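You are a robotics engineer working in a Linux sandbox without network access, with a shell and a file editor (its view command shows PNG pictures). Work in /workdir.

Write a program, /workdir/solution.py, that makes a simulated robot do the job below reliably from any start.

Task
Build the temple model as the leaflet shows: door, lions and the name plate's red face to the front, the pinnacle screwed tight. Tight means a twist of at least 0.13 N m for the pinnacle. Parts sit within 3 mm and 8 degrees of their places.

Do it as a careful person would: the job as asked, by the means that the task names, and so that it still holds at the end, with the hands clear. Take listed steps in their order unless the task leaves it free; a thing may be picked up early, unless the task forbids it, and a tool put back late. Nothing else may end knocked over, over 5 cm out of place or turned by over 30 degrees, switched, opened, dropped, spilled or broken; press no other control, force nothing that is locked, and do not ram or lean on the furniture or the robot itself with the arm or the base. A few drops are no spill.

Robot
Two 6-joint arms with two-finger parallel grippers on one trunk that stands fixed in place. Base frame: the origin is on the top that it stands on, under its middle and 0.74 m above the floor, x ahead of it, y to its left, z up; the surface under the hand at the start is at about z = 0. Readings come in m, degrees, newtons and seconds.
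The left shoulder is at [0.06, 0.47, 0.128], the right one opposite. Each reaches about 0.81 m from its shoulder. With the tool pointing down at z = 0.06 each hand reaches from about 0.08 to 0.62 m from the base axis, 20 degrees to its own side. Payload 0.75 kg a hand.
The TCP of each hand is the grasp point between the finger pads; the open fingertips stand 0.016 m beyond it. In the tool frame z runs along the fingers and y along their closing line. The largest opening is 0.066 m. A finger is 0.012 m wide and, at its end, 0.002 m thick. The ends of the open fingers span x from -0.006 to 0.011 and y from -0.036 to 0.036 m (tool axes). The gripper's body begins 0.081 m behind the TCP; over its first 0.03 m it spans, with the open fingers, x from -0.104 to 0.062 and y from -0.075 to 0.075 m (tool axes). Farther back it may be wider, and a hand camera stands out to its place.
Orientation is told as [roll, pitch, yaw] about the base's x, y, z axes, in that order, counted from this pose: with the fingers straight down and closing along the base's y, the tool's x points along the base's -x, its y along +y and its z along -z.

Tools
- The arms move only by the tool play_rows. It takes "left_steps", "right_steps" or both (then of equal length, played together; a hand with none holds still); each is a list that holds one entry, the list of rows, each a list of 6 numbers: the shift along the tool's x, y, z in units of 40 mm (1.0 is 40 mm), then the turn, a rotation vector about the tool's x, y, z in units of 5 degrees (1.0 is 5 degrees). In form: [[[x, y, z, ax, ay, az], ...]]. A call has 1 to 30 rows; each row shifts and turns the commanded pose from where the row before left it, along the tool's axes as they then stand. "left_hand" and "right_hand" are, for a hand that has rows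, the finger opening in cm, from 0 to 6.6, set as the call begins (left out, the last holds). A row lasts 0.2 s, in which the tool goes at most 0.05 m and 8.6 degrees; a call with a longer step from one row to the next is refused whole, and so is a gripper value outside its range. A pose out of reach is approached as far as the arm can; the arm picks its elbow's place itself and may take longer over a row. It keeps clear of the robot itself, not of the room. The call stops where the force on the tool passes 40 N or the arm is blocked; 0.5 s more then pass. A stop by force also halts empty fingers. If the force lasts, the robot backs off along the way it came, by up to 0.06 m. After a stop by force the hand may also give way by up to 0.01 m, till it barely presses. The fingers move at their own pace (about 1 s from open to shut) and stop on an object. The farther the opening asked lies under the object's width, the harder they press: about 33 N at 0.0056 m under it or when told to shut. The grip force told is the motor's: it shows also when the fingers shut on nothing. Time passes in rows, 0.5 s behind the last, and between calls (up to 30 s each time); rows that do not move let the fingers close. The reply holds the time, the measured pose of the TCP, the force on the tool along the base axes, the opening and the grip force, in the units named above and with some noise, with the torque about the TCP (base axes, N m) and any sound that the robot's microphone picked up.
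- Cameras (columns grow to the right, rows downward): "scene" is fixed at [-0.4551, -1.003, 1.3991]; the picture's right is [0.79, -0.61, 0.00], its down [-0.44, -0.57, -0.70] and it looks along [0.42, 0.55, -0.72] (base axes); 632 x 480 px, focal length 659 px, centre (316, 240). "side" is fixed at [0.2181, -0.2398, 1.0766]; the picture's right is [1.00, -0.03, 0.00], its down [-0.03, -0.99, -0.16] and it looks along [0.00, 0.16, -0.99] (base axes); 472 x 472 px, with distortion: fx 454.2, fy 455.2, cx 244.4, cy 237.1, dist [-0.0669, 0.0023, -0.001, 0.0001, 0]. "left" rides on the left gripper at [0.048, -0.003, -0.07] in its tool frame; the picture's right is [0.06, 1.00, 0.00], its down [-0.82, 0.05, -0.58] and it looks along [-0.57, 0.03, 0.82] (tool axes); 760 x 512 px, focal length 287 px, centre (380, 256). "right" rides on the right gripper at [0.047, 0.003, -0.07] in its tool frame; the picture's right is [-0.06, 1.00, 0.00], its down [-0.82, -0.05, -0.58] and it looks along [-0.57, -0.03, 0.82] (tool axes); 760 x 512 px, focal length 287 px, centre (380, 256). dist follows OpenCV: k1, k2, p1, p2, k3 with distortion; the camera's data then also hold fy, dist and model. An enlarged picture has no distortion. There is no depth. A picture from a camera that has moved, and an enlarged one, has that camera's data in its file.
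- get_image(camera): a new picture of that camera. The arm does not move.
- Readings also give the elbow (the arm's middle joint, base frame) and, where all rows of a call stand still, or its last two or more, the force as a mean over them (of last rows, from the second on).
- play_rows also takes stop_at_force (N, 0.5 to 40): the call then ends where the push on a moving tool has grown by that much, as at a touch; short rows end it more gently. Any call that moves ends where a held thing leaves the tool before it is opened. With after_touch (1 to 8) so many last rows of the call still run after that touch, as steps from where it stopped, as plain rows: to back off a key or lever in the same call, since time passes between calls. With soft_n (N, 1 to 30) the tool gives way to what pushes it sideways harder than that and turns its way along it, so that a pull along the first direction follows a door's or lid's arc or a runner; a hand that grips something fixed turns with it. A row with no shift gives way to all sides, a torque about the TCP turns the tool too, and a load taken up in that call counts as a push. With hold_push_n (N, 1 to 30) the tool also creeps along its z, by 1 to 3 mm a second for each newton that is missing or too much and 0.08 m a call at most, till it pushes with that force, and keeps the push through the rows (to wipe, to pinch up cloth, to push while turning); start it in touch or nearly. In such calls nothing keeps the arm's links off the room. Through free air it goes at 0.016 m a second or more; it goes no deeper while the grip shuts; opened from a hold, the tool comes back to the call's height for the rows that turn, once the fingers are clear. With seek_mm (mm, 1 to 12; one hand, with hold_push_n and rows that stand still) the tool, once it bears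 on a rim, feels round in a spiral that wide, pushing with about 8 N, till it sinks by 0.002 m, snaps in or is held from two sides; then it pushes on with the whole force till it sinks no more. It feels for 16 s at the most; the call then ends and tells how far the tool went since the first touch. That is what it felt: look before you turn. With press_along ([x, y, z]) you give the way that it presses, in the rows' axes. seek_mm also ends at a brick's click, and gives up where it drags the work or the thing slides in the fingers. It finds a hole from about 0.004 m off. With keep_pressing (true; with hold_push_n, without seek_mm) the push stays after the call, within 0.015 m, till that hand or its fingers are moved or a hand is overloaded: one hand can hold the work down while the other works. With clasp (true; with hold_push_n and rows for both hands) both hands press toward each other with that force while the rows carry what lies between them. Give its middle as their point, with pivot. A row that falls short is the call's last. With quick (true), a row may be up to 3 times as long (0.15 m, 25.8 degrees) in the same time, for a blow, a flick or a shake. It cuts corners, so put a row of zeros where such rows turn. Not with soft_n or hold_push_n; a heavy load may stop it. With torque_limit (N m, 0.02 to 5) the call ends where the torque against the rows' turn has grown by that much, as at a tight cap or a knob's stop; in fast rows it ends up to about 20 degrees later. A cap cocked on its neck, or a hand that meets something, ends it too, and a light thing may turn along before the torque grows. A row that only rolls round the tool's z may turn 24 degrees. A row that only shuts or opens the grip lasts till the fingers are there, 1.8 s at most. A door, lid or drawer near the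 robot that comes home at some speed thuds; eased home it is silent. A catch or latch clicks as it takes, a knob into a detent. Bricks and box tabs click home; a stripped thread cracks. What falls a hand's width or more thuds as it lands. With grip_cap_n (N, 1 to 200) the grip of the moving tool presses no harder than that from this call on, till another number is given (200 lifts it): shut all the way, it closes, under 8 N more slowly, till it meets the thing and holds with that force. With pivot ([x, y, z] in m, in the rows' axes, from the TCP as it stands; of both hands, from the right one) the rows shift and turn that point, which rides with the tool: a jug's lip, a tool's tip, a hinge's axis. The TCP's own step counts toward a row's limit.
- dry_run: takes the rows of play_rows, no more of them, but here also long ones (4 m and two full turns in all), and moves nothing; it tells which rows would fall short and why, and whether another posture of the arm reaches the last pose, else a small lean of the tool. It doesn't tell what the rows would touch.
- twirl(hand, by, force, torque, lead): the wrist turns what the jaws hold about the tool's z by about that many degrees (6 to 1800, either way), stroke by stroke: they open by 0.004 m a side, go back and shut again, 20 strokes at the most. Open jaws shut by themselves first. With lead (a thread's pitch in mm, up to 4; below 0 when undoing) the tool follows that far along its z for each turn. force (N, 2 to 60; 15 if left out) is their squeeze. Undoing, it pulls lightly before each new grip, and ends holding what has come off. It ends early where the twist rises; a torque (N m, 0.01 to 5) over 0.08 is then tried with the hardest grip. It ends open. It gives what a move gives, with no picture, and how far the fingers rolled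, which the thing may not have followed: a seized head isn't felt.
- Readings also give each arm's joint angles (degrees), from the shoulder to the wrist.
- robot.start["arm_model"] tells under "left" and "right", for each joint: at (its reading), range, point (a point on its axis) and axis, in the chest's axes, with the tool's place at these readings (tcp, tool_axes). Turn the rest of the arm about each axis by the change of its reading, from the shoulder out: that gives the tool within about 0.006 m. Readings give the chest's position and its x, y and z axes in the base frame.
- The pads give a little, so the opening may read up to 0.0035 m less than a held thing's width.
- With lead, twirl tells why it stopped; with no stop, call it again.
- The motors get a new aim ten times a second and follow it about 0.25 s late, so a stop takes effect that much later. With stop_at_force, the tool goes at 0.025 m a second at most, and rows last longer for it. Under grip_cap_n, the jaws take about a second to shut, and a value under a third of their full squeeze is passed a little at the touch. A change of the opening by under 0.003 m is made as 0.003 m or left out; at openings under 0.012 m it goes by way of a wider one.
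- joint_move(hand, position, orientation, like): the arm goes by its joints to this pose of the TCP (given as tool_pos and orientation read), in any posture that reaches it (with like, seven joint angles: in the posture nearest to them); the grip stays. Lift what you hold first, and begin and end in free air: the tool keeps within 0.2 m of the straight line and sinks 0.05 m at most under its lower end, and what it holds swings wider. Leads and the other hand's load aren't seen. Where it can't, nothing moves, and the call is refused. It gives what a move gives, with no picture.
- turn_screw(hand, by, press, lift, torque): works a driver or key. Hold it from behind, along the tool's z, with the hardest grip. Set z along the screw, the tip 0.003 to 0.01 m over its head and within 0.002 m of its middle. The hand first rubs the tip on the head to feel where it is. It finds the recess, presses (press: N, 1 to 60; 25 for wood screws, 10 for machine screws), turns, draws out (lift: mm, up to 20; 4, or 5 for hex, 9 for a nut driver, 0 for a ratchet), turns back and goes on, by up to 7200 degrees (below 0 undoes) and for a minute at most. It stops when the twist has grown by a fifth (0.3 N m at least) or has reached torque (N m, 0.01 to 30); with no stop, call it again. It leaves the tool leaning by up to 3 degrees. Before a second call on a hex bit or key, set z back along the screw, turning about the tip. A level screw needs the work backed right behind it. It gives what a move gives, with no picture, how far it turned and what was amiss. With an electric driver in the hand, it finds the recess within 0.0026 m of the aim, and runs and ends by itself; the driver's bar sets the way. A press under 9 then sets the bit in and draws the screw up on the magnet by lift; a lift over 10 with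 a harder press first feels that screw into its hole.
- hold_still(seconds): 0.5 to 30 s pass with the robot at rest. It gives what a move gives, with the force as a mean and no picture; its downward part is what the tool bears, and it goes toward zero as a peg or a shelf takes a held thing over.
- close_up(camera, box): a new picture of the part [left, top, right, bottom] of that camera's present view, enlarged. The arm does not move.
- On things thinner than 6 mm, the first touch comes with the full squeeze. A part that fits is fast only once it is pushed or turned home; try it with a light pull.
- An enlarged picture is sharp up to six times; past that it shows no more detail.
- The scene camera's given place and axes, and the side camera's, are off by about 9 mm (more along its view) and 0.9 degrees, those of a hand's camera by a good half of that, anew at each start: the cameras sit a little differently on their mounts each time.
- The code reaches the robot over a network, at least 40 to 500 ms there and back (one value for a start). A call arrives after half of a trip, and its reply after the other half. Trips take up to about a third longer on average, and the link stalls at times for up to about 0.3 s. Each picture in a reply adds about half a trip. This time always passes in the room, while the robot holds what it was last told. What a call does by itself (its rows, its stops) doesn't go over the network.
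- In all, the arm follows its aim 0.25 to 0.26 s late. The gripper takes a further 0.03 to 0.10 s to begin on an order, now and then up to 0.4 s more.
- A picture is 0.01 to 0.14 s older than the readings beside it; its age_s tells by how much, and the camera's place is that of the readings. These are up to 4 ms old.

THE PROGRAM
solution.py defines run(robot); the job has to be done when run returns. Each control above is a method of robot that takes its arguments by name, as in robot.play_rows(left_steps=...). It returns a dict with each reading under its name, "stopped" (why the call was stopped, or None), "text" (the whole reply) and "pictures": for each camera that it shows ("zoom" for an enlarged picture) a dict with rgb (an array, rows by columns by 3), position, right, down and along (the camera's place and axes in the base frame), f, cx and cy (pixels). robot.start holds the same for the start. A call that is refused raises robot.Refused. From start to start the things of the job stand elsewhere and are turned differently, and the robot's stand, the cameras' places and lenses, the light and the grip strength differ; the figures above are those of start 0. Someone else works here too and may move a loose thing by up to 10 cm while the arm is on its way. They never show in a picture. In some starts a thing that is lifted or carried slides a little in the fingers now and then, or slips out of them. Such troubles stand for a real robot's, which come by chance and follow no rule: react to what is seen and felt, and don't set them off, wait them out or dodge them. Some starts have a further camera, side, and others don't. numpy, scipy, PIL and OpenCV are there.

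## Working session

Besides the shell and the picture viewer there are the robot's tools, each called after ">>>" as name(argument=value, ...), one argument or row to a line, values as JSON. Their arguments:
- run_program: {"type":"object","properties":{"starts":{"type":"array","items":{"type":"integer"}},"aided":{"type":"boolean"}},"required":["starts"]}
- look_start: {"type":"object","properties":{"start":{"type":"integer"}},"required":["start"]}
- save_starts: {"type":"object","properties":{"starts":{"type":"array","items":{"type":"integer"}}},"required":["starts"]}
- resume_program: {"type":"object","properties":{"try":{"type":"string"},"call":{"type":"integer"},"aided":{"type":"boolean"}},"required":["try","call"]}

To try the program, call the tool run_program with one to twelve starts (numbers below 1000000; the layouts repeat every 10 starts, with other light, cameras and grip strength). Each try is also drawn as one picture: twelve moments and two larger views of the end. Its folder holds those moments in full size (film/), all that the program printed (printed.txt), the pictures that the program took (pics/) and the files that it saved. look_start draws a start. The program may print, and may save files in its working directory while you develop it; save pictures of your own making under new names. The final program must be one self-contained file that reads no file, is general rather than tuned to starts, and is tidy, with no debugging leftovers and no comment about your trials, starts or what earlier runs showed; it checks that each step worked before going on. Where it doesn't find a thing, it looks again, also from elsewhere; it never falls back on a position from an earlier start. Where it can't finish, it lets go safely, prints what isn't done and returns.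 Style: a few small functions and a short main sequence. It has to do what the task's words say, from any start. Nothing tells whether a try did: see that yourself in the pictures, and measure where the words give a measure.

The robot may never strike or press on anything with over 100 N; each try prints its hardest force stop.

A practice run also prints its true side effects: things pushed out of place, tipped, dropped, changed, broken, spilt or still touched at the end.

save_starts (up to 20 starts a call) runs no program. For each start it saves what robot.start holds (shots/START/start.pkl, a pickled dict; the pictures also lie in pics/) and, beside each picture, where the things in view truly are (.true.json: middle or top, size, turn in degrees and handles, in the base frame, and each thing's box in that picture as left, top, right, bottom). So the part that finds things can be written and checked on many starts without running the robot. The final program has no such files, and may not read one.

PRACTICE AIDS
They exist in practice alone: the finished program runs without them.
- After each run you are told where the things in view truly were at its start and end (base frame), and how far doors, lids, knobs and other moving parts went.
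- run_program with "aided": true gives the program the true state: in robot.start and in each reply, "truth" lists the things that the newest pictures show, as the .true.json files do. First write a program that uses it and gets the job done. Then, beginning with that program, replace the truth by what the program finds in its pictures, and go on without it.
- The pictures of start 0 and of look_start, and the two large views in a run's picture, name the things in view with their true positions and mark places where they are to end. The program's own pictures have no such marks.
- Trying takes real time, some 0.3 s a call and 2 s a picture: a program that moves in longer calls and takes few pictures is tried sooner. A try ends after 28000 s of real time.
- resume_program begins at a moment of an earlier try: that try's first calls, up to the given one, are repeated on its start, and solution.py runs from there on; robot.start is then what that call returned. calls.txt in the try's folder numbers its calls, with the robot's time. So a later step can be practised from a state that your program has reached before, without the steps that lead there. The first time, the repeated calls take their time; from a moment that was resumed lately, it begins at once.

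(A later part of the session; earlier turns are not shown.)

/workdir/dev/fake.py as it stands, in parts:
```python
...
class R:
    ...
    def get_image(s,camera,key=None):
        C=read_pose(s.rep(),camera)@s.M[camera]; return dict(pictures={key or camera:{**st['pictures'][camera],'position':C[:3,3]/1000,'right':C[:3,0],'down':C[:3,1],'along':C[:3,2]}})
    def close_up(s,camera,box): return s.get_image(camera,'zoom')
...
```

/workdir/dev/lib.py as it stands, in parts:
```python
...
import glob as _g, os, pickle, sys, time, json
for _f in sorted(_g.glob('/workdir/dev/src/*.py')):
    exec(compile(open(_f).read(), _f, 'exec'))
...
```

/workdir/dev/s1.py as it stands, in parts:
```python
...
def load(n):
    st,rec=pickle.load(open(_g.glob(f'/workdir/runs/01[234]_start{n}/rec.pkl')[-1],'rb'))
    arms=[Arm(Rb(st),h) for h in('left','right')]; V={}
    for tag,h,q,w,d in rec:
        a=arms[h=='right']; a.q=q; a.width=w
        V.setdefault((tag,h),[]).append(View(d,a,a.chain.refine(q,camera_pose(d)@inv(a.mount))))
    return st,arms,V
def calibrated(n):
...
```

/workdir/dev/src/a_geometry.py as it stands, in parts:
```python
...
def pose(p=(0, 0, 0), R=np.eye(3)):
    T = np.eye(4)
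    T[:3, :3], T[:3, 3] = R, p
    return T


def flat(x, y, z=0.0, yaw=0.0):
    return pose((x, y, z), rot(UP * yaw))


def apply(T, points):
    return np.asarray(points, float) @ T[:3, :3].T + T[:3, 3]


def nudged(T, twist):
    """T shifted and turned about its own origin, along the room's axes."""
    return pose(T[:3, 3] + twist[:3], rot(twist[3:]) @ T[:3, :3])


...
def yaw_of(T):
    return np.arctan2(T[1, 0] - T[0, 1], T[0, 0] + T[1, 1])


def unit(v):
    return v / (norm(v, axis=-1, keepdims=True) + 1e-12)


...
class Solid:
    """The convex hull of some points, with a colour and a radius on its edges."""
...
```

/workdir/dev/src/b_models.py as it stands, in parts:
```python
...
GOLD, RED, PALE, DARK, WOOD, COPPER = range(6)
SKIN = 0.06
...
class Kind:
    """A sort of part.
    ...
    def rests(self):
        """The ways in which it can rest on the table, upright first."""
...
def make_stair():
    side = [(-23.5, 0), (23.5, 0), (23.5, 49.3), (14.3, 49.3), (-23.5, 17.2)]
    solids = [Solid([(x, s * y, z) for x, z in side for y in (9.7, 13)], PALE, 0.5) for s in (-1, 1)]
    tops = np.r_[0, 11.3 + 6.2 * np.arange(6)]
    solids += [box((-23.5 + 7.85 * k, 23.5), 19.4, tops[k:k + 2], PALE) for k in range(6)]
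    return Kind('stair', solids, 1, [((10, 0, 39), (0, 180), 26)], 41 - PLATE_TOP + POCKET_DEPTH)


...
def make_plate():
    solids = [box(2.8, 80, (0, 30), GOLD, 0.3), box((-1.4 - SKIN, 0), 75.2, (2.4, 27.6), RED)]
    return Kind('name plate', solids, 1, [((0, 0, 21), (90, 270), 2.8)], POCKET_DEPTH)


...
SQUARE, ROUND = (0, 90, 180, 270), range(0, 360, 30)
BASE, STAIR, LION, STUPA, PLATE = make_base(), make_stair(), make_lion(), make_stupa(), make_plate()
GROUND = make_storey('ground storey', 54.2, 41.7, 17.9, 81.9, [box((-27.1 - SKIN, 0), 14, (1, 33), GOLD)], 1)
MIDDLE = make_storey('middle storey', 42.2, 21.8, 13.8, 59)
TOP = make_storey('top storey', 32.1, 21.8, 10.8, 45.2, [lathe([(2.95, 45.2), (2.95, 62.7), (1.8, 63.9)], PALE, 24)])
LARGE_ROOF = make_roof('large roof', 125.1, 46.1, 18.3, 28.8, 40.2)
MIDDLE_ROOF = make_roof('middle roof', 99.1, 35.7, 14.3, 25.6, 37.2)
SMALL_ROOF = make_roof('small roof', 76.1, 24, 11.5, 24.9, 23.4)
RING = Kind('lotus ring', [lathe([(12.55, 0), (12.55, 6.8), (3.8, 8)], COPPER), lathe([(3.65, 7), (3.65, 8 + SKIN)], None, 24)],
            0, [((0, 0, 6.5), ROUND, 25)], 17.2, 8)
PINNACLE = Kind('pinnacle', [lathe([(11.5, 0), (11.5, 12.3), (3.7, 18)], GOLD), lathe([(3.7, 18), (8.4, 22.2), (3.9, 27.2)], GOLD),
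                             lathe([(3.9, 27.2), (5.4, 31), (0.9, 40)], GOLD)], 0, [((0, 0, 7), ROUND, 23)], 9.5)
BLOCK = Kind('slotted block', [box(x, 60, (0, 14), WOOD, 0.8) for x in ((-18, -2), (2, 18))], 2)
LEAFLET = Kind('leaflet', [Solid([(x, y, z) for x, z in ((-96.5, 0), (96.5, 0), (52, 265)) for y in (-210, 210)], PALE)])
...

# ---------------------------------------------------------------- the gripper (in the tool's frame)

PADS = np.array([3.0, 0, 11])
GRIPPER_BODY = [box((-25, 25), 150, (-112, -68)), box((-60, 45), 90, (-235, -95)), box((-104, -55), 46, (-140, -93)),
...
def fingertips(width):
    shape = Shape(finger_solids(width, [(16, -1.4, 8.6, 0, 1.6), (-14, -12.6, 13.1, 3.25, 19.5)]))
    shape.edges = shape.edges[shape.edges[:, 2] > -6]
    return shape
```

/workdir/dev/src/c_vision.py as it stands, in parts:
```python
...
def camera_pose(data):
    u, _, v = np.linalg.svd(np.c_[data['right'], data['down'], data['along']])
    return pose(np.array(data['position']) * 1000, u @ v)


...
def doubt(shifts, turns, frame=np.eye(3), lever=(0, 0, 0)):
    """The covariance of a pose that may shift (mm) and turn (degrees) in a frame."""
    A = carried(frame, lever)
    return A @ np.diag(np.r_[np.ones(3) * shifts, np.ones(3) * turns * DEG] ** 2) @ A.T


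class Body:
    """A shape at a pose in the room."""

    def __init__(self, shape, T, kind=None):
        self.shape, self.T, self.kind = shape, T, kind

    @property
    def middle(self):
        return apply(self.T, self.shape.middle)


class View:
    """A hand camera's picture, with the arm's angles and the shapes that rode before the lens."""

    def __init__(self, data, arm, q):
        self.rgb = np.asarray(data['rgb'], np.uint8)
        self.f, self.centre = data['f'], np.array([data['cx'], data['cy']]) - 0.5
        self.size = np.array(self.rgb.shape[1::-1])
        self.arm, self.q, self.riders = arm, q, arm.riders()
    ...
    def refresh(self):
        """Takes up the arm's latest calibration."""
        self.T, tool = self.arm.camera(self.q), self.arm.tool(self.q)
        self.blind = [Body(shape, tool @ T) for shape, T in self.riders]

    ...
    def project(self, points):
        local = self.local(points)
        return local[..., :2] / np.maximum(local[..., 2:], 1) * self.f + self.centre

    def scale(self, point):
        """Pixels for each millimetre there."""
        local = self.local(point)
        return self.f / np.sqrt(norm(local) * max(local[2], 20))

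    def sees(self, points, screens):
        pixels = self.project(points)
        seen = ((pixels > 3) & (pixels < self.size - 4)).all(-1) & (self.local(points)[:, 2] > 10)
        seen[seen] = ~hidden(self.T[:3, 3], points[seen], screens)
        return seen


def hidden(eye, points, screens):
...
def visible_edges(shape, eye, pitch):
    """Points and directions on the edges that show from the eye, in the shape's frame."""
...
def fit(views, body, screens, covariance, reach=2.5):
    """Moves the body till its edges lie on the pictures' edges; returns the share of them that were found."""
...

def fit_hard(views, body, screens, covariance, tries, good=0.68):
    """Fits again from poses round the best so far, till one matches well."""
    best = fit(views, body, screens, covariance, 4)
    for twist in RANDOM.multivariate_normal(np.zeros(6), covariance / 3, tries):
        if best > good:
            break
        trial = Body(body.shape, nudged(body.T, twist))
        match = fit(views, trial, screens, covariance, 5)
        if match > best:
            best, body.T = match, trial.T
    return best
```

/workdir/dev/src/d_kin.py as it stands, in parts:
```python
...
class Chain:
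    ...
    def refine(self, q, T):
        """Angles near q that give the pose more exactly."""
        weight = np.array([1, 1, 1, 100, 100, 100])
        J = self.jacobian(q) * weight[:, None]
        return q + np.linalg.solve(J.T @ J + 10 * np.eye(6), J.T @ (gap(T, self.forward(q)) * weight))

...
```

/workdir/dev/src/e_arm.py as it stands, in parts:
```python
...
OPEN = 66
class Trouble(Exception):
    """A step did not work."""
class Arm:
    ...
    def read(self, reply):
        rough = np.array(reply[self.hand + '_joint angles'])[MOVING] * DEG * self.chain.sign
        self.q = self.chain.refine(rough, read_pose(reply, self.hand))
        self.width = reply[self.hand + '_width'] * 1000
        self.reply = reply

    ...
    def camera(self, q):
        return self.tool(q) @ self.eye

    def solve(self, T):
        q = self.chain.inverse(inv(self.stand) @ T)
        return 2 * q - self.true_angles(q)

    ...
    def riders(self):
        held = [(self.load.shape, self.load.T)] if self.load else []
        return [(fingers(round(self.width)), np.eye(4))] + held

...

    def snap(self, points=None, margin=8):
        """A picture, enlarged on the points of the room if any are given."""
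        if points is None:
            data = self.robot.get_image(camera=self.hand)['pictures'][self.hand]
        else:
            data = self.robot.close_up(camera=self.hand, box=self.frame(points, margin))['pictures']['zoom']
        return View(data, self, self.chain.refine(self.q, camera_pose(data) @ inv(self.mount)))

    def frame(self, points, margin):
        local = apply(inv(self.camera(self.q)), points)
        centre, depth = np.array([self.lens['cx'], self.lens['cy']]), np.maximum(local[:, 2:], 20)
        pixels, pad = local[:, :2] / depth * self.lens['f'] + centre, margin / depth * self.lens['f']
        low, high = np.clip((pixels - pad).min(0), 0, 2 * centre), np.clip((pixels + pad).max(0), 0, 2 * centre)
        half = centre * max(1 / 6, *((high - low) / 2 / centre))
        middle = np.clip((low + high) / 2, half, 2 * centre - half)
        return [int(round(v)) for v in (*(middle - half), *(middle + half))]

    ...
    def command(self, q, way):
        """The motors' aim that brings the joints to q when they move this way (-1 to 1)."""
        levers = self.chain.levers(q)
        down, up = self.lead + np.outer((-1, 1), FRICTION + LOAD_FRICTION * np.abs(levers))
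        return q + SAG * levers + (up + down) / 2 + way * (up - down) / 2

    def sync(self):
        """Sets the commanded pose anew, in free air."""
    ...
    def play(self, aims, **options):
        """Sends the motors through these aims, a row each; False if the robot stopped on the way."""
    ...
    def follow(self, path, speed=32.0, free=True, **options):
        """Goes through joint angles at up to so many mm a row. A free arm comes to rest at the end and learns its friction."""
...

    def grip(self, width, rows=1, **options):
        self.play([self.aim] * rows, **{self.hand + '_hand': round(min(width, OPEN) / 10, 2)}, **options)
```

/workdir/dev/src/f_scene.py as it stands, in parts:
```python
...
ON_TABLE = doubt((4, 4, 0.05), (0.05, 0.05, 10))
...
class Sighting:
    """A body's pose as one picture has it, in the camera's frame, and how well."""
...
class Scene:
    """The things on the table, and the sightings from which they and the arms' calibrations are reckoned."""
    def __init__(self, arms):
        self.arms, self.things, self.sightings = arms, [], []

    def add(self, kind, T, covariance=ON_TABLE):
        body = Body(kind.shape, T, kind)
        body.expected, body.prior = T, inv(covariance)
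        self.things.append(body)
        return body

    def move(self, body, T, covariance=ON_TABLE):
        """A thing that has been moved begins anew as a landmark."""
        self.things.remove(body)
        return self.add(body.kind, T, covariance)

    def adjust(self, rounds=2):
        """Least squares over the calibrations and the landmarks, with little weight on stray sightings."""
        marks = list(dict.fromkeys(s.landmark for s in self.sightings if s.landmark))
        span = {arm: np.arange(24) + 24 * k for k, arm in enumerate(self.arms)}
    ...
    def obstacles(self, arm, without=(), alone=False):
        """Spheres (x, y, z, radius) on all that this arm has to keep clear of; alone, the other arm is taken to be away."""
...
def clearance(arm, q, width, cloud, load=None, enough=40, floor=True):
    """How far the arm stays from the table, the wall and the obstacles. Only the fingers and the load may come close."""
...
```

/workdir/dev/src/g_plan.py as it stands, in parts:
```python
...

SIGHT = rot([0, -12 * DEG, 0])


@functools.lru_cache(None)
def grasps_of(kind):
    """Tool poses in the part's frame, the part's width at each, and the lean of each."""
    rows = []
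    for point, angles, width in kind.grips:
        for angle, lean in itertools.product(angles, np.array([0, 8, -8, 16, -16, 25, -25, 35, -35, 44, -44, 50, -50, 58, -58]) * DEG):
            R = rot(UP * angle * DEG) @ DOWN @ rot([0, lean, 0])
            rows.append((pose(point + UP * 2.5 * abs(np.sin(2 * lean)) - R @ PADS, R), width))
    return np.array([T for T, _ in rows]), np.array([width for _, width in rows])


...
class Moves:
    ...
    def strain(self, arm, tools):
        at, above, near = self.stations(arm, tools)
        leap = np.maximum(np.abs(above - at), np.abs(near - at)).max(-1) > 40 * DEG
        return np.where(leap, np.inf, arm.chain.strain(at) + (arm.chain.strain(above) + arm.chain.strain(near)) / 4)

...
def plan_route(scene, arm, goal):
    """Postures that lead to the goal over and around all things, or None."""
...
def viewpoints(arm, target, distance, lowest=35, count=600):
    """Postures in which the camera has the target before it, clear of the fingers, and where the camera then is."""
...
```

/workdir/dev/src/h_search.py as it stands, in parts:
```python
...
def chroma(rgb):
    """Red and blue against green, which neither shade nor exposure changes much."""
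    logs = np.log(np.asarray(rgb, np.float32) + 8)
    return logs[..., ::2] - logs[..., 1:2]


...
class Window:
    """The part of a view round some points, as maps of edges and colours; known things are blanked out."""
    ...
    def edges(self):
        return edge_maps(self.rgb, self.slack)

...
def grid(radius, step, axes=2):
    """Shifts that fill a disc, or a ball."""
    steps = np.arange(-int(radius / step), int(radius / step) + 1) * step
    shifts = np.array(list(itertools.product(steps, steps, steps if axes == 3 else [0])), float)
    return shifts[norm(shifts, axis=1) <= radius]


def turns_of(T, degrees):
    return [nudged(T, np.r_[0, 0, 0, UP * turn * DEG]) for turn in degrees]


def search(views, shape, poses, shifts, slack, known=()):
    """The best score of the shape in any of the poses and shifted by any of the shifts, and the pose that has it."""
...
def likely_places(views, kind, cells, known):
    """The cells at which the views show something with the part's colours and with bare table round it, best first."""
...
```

View /workdir/dev/m.png

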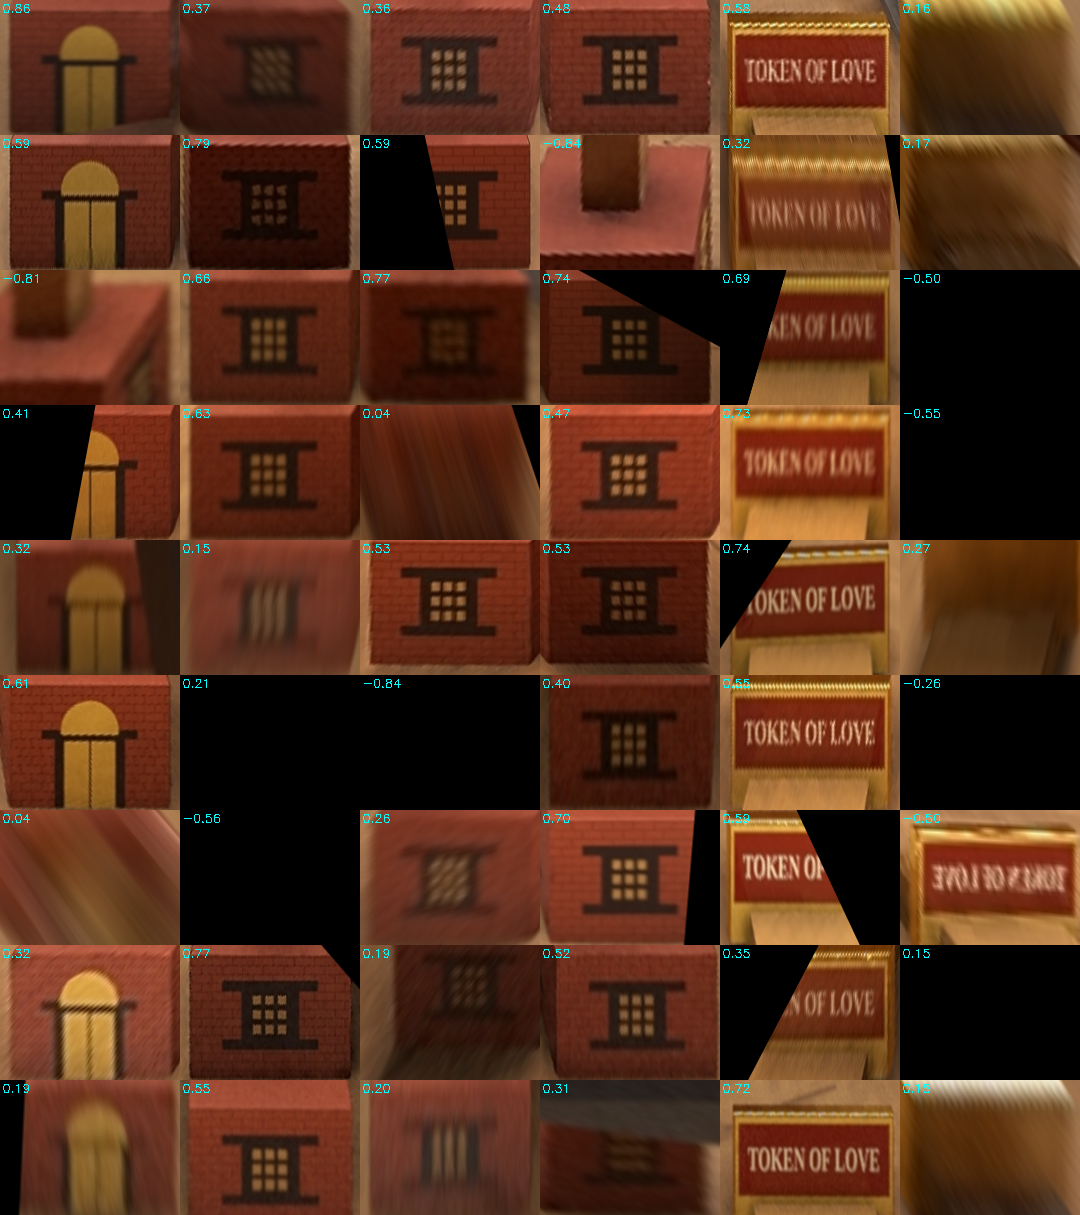

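```bash
cd /workdir; python3 - <<'E'
import re
def sub(p,*pairs):
    p='/workdir/dev/src/'+p; s=open(p).read()
    for a,b in pairs:
        assert a in s,(p,a)
        s=s.replace(a,b)
    open(p,'w').write(s)
sub('b_models.py',("75.2, (2.4, 27.6), RED)","75.2, (9, 27.6), RED)"),
 ("[box((-27.1 - SKIN, 0), 14, (1, 33), GOLD)]","[box((-27.1 - SKIN, 0), 17, (0.5, 22), GOLD)]"),
 ("[((10, 0, 39), (0, 180), 26)]","[((10, 0, 39), (0, 180), 26), ((0, 0, 10), (90, 270), 47)]"),
 ("0, [((0, 0, 7), ROUND, 23)], 9.5)","0, [((0, 0, 7), ROUND, 23)], 9.5, 40)"),
 ("""

# ---------------------------------------------------------------- the gripper""","""
# Where the front differs from the other sides: points on it, their colour there and elsewhere, and the number of sides.
FRONTS = {GROUND: ([(-27.5, y, z) for y in (-4, 4) for z in (4, 7, 10, 29, 32)], GOLD, RED, 4),
          PLATE: ([(-1.8, y, z) for y in (-28, -10, 10, 28) for z in (14, 24)], RED, GOLD, 2)}


# ---------------------------------------------------------------- the gripper"""))
sub('c_vision.py',("""def fit_hard(views, body, screens, covariance, tries, good=0.68):
    \"\"\"Fits again from poses round the best so far, till one matches well.\"\"\"
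    best = fit(views, body, screens, covariance, 4)
    for twist in RANDOM.multivariate_normal(np.zeros(6), covariance / 3, tries):
        if best > good:
            break
        trial = Body(body.shape, nudged(body.T, twist))
        match = fit(views, trial, screens, covariance, 5)
        if match > best:
            best, body.T = match, trial.T
    return best
""","""def refit(view, body, screens, covariance, tries, good=0.62):
    \"\"\"Fits, and again from poses round the best so far, till one matches well.\"\"\"
    best = fit([view], body, screens, covariance)
    for twist in RANDOM.multivariate_normal(np.zeros(6), covariance / 2, tries):
        if best > good:
            break
        trial = Body(body.shape, nudged(body.T, twist))
        match = fit([view], trial, screens, covariance, 4)
        if match > best + 0.03:
            best, body.T = match, trial.T
    return best
"""),("self.shape, self.T, self.kind = shape, T, kind\n","self.shape, self.T, self.kind, self.placed = shape, T, kind, False\n"),
("""    @property
    def middle(self):
        return apply(self.T, self.shape.middle)
""","""    @property
    def middle(self):
        return apply(self.T, self.shape.middle)

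    @property
    def points(self):
        return apply(self.T, self.shape.points)

    @property
    def upright(self):
        return self.T[2, 2] > 0.9
"""))
sub('e_arm.py',("""    def snap(self, points=None, margin=8):
        \"\"\"A picture, enlarged on the points of the room if any are given.\"\"\"
        if points is None:
            data = self.robot.get_image(camera=self.hand)['pictures'][self.hand]
        else:
            data = self.robot.close_up(camera=self.hand, box=self.frame(points, margin))['pictures']['zoom']
        return View(data, self, self.chain.refine(self.q, camera_pose(data) @ inv(self.mount)))

    def frame(self, points, margin):
        local""","""    def picture(self, box):
        data = self.robot.close_up(camera=self.hand, box=box)['pictures']['zoom']
        return View(data, self, self.chain.refine(self.q, camera_pose(data) @ inv(self.mount)))

    def snap(self, points, margin):
        \"\"\"A picture, enlarged on these points of the room.\"\"\"
        local"""),("        return [int(round(v)) for v in (*(middle - half), *(middle + half))]","        return self.picture([int(round(v)) for v in (*(middle - half), *(middle + half))])"),
("""    def grip(self""","""    def relax(self):
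        \"\"\"Takes the push off what the hand bears on.\"\"\"
        self.play([self.command(self.q, 0)])

    def grip(self"""))
sub('f_scene.py',("        self.arms, self.things, self.sightings = arms, [], []\n","        self.arms, self.things, self.sightings, self.views, self.base = arms, [], [], [], None\n"),
("""    def move(self, body, T, covariance=ON_TABLE):
        \"\"\"A thing that has been moved begins anew as a landmark.\"\"\"
        self.things.remove(body)
        return self.add(body.kind, T, covariance)
""","""    def move(self, body, T, covariance=ON_TABLE):
        \"\"\"A thing that has been moved begins anew as a landmark.\"\"\"
        self.things.remove(body)
        return self.add(body.kind, T, covariance)

    def around(self, body):
        return [other for other in self.things if other is not body]
"""))
sub('g_plan.py',("""        for angle, lean in itertools.product(angles, np.array([0, 8, -8, 16, -16, 25, -25, 35, -35, 44, -44, 50, -50, 58, -58]) * DEG):
            R = rot(UP * angle * DEG) @ DOWN @ rot([0, lean, 0])
            rows.append((pose(point + UP * 2.5 * abs(np.sin(2 * lean)) - R @ PADS, R), width))
""","""        for angle, lean in itertools.product(angles, np.r_[0, LEANS, -LEANS] * DEG):
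            R = rot(UP * angle * DEG) @ DOWN @ rot([0, lean, 0])
            pads = PADS * (kind is not PINNACLE or abs(lean) > 20 * DEG, 1, 1)
            rows.append((pose(point + UP * 2.5 * abs(np.sin(2 * lean)) - R @ pads, R), width))
"""),("SIGHT = rot([0, -12 * DEG, 0])\n","SIGHT = rot([0, -12 * DEG, 0])\nLEANS = np.array([5, 10, 17, 25, 35, 44, 52, 60, 70, 90, 107])\n"),
("Tool poses in the part's frame, the part's width at each, and the lean of each.","Tool poses in the part's frame, and the part's width at each. The pinnacle's axis is kept on the tool's."))
E
cat > dev/src/i_work.py <<'E'


# ---------------------------------------------------------------- moving about and looking

PARKED = {'left': pose((300, 540, 260), DOWN), 'right': pose((300, -540, 260), DOWN)}


def go(scene, arm, goal, alone=True):
    """Takes the arm to a posture; the other arm first gets out of the way."""
    if alone:
        park(scene, scene.other(arm))
    for _ in range(3):
        if not arm.synced:
            arm.sync()
        path = plan_route(scene, arm, goal)
        if path is None:
            raise Trouble('no free way for the %s arm' % arm.hand)
        arrived = arm.follow(path)
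        check_grip(arm)
        if arrived:
            return
    raise Trouble('the %s arm was stopped: %s' % (arm.hand, arm.reply['stopped']))


def check_grip(arm):
    if arm.load and arm.width < 0.3 * arm.load.width:
        raise Trouble('the %s slipped out of the fingers' % arm.load.kind.name)


def park(scene, arm):
    if norm(gap(PARKED[arm.hand], arm.tool())[:3]) > 80:
        go(scene, arm, arm.solve(PARKED[arm.hand]), alone=False)


def visible_share(scene, arm, q, body):
    eye, tool = arm.camera(q)[:3, 3], arm.tool(q)
    points = apply(body.T, visible_edges(body.shape, apply(inv(body.T), eye), body.shape.reach / 6)[0])
    return 1 - hidden(eye, points, scene.around(body) + [Body(shape, tool @ T) for shape, T in arm.riders()]).mean()


def nearest_arm(scene, point):
    return min(scene.arms, key=lambda arm: norm(point - arm.chain.shoulder))


def face(scene, arm, body, distance, liking=None):
    """Takes the arm where its camera sees the body well; liking gives each posture and eye a further cost."""
    q, eyes = viewpoints(arm, body.middle, distance, 35, 2000)
    cost = arm.chain.strain(q) / 2 + norm((q - arm.q) * (1.5, 1.5, 1.5, 1, 1, 0.7), axis=1) + (liking(q, eyes) if liking else 0)
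    cloud = scene.obstacles(arm, alone=True)
    for k in cost.argsort()[:150]:
        if clearance(arm, q[k], arm.width, cloud) > 35 and visible_share(scene, arm, q[k], body) > 0.65:
            go(scene, arm, q[k])
            return True
    return False


def measure(scene, view, body, radius, turn):
    """The body as the picture has it, up to so many mm and degrees from where it is thought to be; None if it isn't there."""
    slack = np.clip(body.shape.reach / 25, 1.2, 2.5)
    poses = turns_of(body.T, np.arange(-turn, turn + 1, 3) * bool(body.kind.turns or not body.upright))
    score, T = search([view], body.shape, poses, grid(radius, slack) + UP * 0, slack)
    seen = Body(body.shape, T)
    match = refit(view, seen, scene.around(body), doubt(2, 2, lever=T[:3, 3] - seen.middle), 6)
    return seen if match > 0.45 and score > 0.55 else None


def learn(scene, view, body, seen):
    scene.sightings.append(Sighting(view, seen, scene.around(body), body))
    scene.adjust()
    view.refresh()


def sight(scene, arm, body, radius, turn=0):
    """Takes a picture of a thing; where it is found, the scene learns from it."""
    view = arm.snap(body.points, radius + 4)
    seen = measure(scene, view, body, radius, turn)
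    if seen:
        learn(scene, view, body, seen)
    return bool(seen)
E
cat > dev/src/j_survey.py <<'E'


# ---------------------------------------------------------------- surveying the table

FLOOR = np.mgrid[30:700:5, -650:651:5, 0:1].reshape(3, -1).T.astype(float)
UNSEEN = Kind('unseen things', [box((30, 700), 700, (0, 100)), Solid(LEAFLET.shape.points * (1, 1.7, 1) + (600, 0, 0))])
BAND = ([0, 0, 380, 256], [380, 0, 760, 256])
LOOSE = [LARGE_ROOF, MIDDLE_ROOF, SMALL_ROOF, GROUND, MIDDLE, TOP, STAIR, STUPA, STUPA, BLOCK, PLATE, LION, LION, PINNACLE, RING]


def covered(arm, q, points):
    """Which points show well in the part of the picture that the fingers leave free."""
    T = arm.camera(q)
    local = apply(inv(T), points)
    across, down = (local[:, :2] / np.maximum(local[:, 2:], 1)).T
    steep = (T[2, 3] - points[:, 2]) / norm(local, axis=1) > 0.62
    return steep & (np.abs(across) < 1.15) & (down > -0.8) & (down < -0.3) & (norm(local, axis=1) * local[:, 2] < 450 ** 2)


def survey_postures(scene, arm, cells):
    """A short round of postures from which each cell is seen twice."""
    cells = cells[RANDOM.permutation(len(cells))[:400]] + 20 * UP
    q = np.vstack([viewpoints(arm, cell, 280, 50, 60)[0] for cell in cells[:150]])
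    cloud = scene.obstacles(arm, alone=True)
    q = np.array([p for p in RANDOM.permutation(q)[:500] if arm.tool(p)[0, 3] > 120 and clearance(arm, p, OPEN, cloud, enough=50) >= 50])
    cover, need, chosen = np.array([covered(arm, p, cells) for p in q]), np.ones(len(cells)), []
    while len(q) and len(chosen) < 8 and (cover @ need).max() > 0.02 * len(cells):
        best = (cover @ need).argmax()
        need = np.where(cover[best], (need == 1) * 0.4, need)
        cover[norm(q - q[best], axis=1) < 0.3] = False
        chosen.append(q[best])
    while chosen:
        yield chosen.pop(norm(np.array(chosen) - arm.q, axis=1).argmin())


def look_over(scene, cells):
    """Pictures of these cells of the table, each arm taking those on its side."""
    views = []
    for arm in sorted(scene.arms, key=lambda arm: abs(arm.tool()[1, 3])):
        own = cells[cells[:, 1] * np.sign(arm.chain.shoulder[1]) > -90]
        if len(own) > 0.3 * len(cells):
            for q in survey_postures(scene, arm, own):
                go(scene, arm, q)
                views += [arm.picture(half) for half in BAND]
    return views


def table_chroma(views):
    samples = [view.rgb[tuple(view.project(FLOOR[::31][view.sees(FLOOR[::31], view.blind)]).astype(int).T[::-1])] for view in views]
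    hues = chroma(np.vstack(samples))
    return np.median(hues[norm(hues - np.median(hues, axis=0), axis=1) < 0.1], axis=0)


def pin_down(views, kind, rests, centre, known):
    """The best score and pose of a part that rests near a place in one of these ways."""
    slack, radius = max(2, kind.shape.reach / 16), max(16, 0.35 * kind.shape.reach)
    shown = [view.sees(centre + kind.shape.points * 0.6, [*view.blind, *known]).mean() * view.scale(centre) ** 0.5 for view in views]
    views = [views[k] for k in np.argsort(shown)[::-1][:5] if shown[k] > 0]
    if not views:
        return 0, None
    step = 1.6 * slack / norm(kind.shape.size[:2] / 2) / DEG
    poses = [T for rest in rests for T in turns_of(pose(centre) @ rest, np.arange(0, 360 / (rest[2, 2] < 1 or kind.turns or 360), step))]
    score, T = search(views, kind.shape, poses, grid(radius, slack), slack, known)
    for finer in (0.5,) if slack < 7 else (1, 0.5, 0.25):
        poses = turns_of(T, np.linspace(-2, 2, 7) * step * finer)
        score, T = search(views, kind.shape, poses, grid(4, 0.8) * slack * finer, slack * finer, known)
    return score, T


def find(scene, views, kind, cells):
    """The best score and pose of a part among the likely places."""
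    blocks = [body for body in scene.things if body.kind is BLOCK and kind is PLATE]
    trials = [([pose(5 * UP)], block.T[:3, 3], scene.around(block)) for block in blocks]
    places = list(itertools.islice(likely_places(views, kind, cells, scene.things), 6))
    trials += [(rests, place, scene.things) for rests in (kind.rests[:1], kind.rests[1:]) if rests for place in places]
    best = 0, None
    for trial in trials:
        best = max(best, pin_down(views, kind, *trial), key=lambda found: found[0])
        if best[0] > (1.2 if kind is LEAFLET else 0.88 if kind is PLATE else 0.97):
            break
    return best


def look_for(scene, kind, near):
    """Adds a part to the scene, looking first round a place and then ever wider."""
    for radius in (120, 250, 2000, 2000):
        cells = FLOOR[norm(FLOOR[:, :2] - near[:2], axis=1) < radius]
        views = look_over(scene, cells)
        score, T = find(scene, views, kind, cells)
        if score > 0.78:
            return enrol(scene, views, kind, T)
    raise Trouble('the %s is nowhere to be seen' % kind.name)


def enrol(scene, views, kind, T):
    body = scene.add(kind, T, ON_TABLE if T[2, 2] > 0.99 else doubt((4, 4, 1), (4, 4, 10)))
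    body.views = views
    return body


def front_evidence(scene, body):
    """For each side of the part, how much it looks like the front rather than like the others; 0 where it wasn't seen."""
    points, front, other, sides = FRONTS[body.kind]
    sums = np.zeros((sides, 2))
    for view in body.views:
        seen = Body(body.shape, body.T)
        if not view.sees(body.middle[None], view.blind)[0] or fit([view], seen, scene.around(body), doubt(2, 1)) < 0.35:
            continue
        window = Window(view, seen.points, 0.5, ())
        for k in range(sides):
            T = seen.T @ flat(0, 0, 0, 2 * np.pi * k / sides)
            where, slant = apply(T, points), unit(view.T[:3, 3] - seen.middle) @ -T[:3, 0]
            if slant > 0.25 and view.sees(where, scene.around(body)).all():
                mark, rest = (window.read(window.colours, colour, where, np.zeros((1, 3)))[:, 0] for colour in (front, other))
                sums[k] += slant * np.array([mark[0] - rest[0], mark[1]])
    return sums[:, 0] / (sums[:, 1] + 0.1)


def find_front(scene, body):
    """Turns the body in the scene so that its front is the marked side; looks at more sides till that is plain."""
    sides = FRONTS[body.kind][3]
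    for attempt in range(6):
        evidence = front_evidence(scene, body)
        second, best = evidence.argsort()[-2:]
        T = body.T @ flat(0, 0, 0, 2 * np.pi * best / sides)
        if evidence[best] - evidence[second] > 0.25:
            return enrol(scene, body.views, body.kind, T) if scene.things.remove(body) is None else None
        outward = np.array([body.T[:3, :3] @ rot(UP * 2 * np.pi * k / sides)[:, 0] for k in (best, second)]) * -1
        arm = sorted(scene.arms, key=lambda arm: norm(body.middle - arm.chain.shoulder))[attempt % 3 == 2]
        if face(scene, arm, body, 150, lambda q, eyes: -15 * np.minimum(0.55, (unit(eyes - body.middle) @ outward.T).max(1))):
            body.views = body.views + [arm.snap(body.points, 20)]
    raise Trouble("the front of the %s can't be made out" % body.kind.name)


# ---------------------------------------------------------------- calibrating the arms on the base

def see_fingers(scene, arm):
    """Finds the camera's place on the hand from where the fingertips show."""
    tips = Body(fingertips(arm.width), arm.tool())
    view = arm.snap(apply(tips.T, tips.shape.edges[:, :3]), 14)
    view.blind = []
    tips.T = search([view], tips.shape, [arm.tool(view.q)], grid(22, 1.5, 3), 1.5)[1]
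    if fit([view], tips, [], doubt(3, 0.4, lever=tips.T[:3, 3] - view.T[:3, 3]), 2) < 0.66:
        return False
    scene.sightings.append(Sighting(view, tips, [], None))
    scene.adjust()
    return True


def see_base(scene, arm, spread):
    """Finds the base in a picture whose camera may be off by so many degrees, and learns from it."""
    base = scene.base
    view = arm.snap(base.points, 25)
    known = any(sighting.landmark for sighting in scene.sightings)
    poses = turns_of(base.T, range(-6, 7, 3) if known else range(0, 360, 6))
    T = search([view], base.shape, poses, grid(14 * spread, 5), 5)[1]
    poses = [nudged(T, np.r_[0, 0, 0, turn]) for turn in RANDOM.normal(size=(10 * spread, 3)) * spread / 2 * DEG]
    seen = Body(base.shape, search([view], base.shape, [T] + poses, grid(12, 3, 3), 3)[1])
    if refit(view, seen, [], doubt(5, 2), 12, 0.68) < 0.6:
        return False
    if not known:
        base.T = base.expected = flat(*seen.T[:2, 3], 0, yaw_of(seen.T))
    scene.sightings.append(Sighting(view, seen, [], base))
    scene.adjust(3)
    return True


def calibrate(scene, arm):
    """Looks at the fingertips, and at the base from several very different postures."""
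    postures, fingers_seen, count = [arm.q], False, 0
    for _ in range(14):
        face(scene, arm, scene.base, 210,
             lambda q, eyes: -5 * np.minimum(1.2, norm((q[:, None] - postures)[..., 3:] * (1.5, 1.5, 1), axis=2).min(1)))
        postures.append(arm.q)
        fingers_seen = fingers_seen or see_fingers(scene, arm)
        count += see_base(scene, arm, 5 if count < 2 else 2)
        if count >= 5 and fingers_seen:
            return
    raise Trouble("the %s arm's camera can't make out the base" % arm.hand)


def survey(scene):
    """Finds the base, calibrates both arms on it, and finds the leaflet and all parts."""
    unseen = [scene.add(UNSEEN, flat(0, y)) for y in (-350, 350)]
    views = look_over(scene, FLOOR)
    for arm in scene.arms:
        arm.table = table_chroma([view for view in views if view.arm is arm])
    for _ in range(3):
        place = next(likely_places(views, BASE, FLOOR[::3], []), None)
        if place is not None:
            break
        views += look_over(scene, FLOOR)
    else:
        raise Trouble('the base is nowhere to be seen')
    scene.base = scene.add(BASE, pose(place), doubt((30, 30, 0.05), (0.02, 0.02, 10)))
    scene.things = unseen
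    for arm in sorted(scene.arms, key=lambda arm: abs(arm.tool()[1, 3])):
        calibrate(scene, arm)
    for view in views:
        view.refresh()
    scene.things, scene.views, missing = [scene.base], views, []
    for kind in [LEAFLET] + LOOSE:
        score, T = find(scene, views, kind, FLOOR)
        if score > 0.8:
            enrol(scene, views, kind, T)
        else:
            missing.append((kind, scene.base.T if T is None else T))
    for kind, T in missing:
        look_for(scene, kind, T[:3, 3])
E
python3 - <<'E'
p='/workdir/dev/src/i_work.py'; s=open(p).read()
s=s.replace("grid(radius, slack) + UP * 0","grid(radius, slack)").replace("poses = turns_of(body.T, np.arange(-turn, turn + 1, 3) * bool(body.kind.turns or not body.upright))","poses = turns_of(body.T, range(-turn, turn + 1, 3) if body.kind.turns or not body.upright else [0])")
open(p,'w').write(s)
p='/workdir/dev/src/j_survey.py'; s=open(p).read()
s=s.replace("            return enrol(scene, body.views, body.kind, T) if scene.things.remove(body) is None else None\n","            scene.things.remove(body)\n            return enrol(scene, None, body.kind, T)\n")
open(p,'w').write(s)
E
cat > dev/s5.py <<'E'
exec(open('/workdir/dev/s1.py').read())
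for n in map(int,sys.argv[1:]):
    st,arms,V=load(n); vs=V['survey','left']+V['survey','right']
    for a in arms: a.table=table_chroma(V['survey',a.hand])
    pl=list(itertools.islice(likely_places(vs,BASE,FLOOR[::3],[]),2))
    st,arms,V,B=calibrated(n)
    for a in arms: a.table=table_chroma(V['survey',a.hand])
    vs=V['survey','left']+V['survey','right']; S=Scene(arms); S.things=[b for b in B if b.kind is BASE]; print(n,'base',*[(p-S.things[0].T[:3,3])[:2].round() for p in pl],end=' '); t=time.time()
    for kind in [LEAFLET]+LOOSE:
        sc,T=find(S,vs,kind,FLOOR); tr=[b for b in B if b.kind is kind]; body=enrol(S,vs,kind,T); e=''
        if tr:
            b=min(tr,key=lambda b:norm(b.middle-T[:3,3])); per=360/(kind.turns or 360); d=norm((apply(T,kind.shape.middle)-b.middle)[:2]); y=((yaw_of(T)-yaw_of(b.T))/DEG+per/2)%per-per/2
            if d>4 or abs(y)>4 or sc<.9: e=f"[{kind.name} {d:.0f} {y:.0f} {np.arccos(T[2,2])/DEG:.0f}]"
        print(f'{sc:.2f}{e}',end=' ')
    print(f'{time.time()-t:.0f}s',*[front_evidence(S,b) for b in S.things if b.kind in FRONTS])
E
export OMP_NUM_THREADS=1 OPENBLAS_NUM_THREADS=1; time (python3 dev/s5.py 20 21 22 23 > dev/o1.txt 2>&1 &  python3 dev/s5.py 25 26 27 28 29 > dev/o2.txt 2>&1; wait); cat dev/o1.txt dev/o2.txt
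```

```text
Traceback (most recent call last):
  File "/workdir/dev/s5.py", line 1, in <module>
    exec(open('/workdir/dev/s1.py').read())
    ~~~~^^^^^^^^^^^^^^^^^^^^^^^^^^^^^^^^^^^
  File "<string>", line 2, in <module>
  File "<string>", line 38, in <module>
  File "<string>", line 23, in wrap
KeyError: 'enter'
Traceback (most recent call last):
  File "/workdir/dev/s5.py", line 1, in <module>
    exec(open('/workdir/dev/s1.py').read())
    ~~~~^^^^^^^^^^^^^^^^^^^^^^^^^^^^^^^^^^^
  File "<string>", line 2, in <module>
  File "<string>", line 38, in <module>
  File "<string>", line 23, in wrap
KeyError: 'enter'
real	0m0.424s
user	0m0.665s
sys	0m0.108s
```

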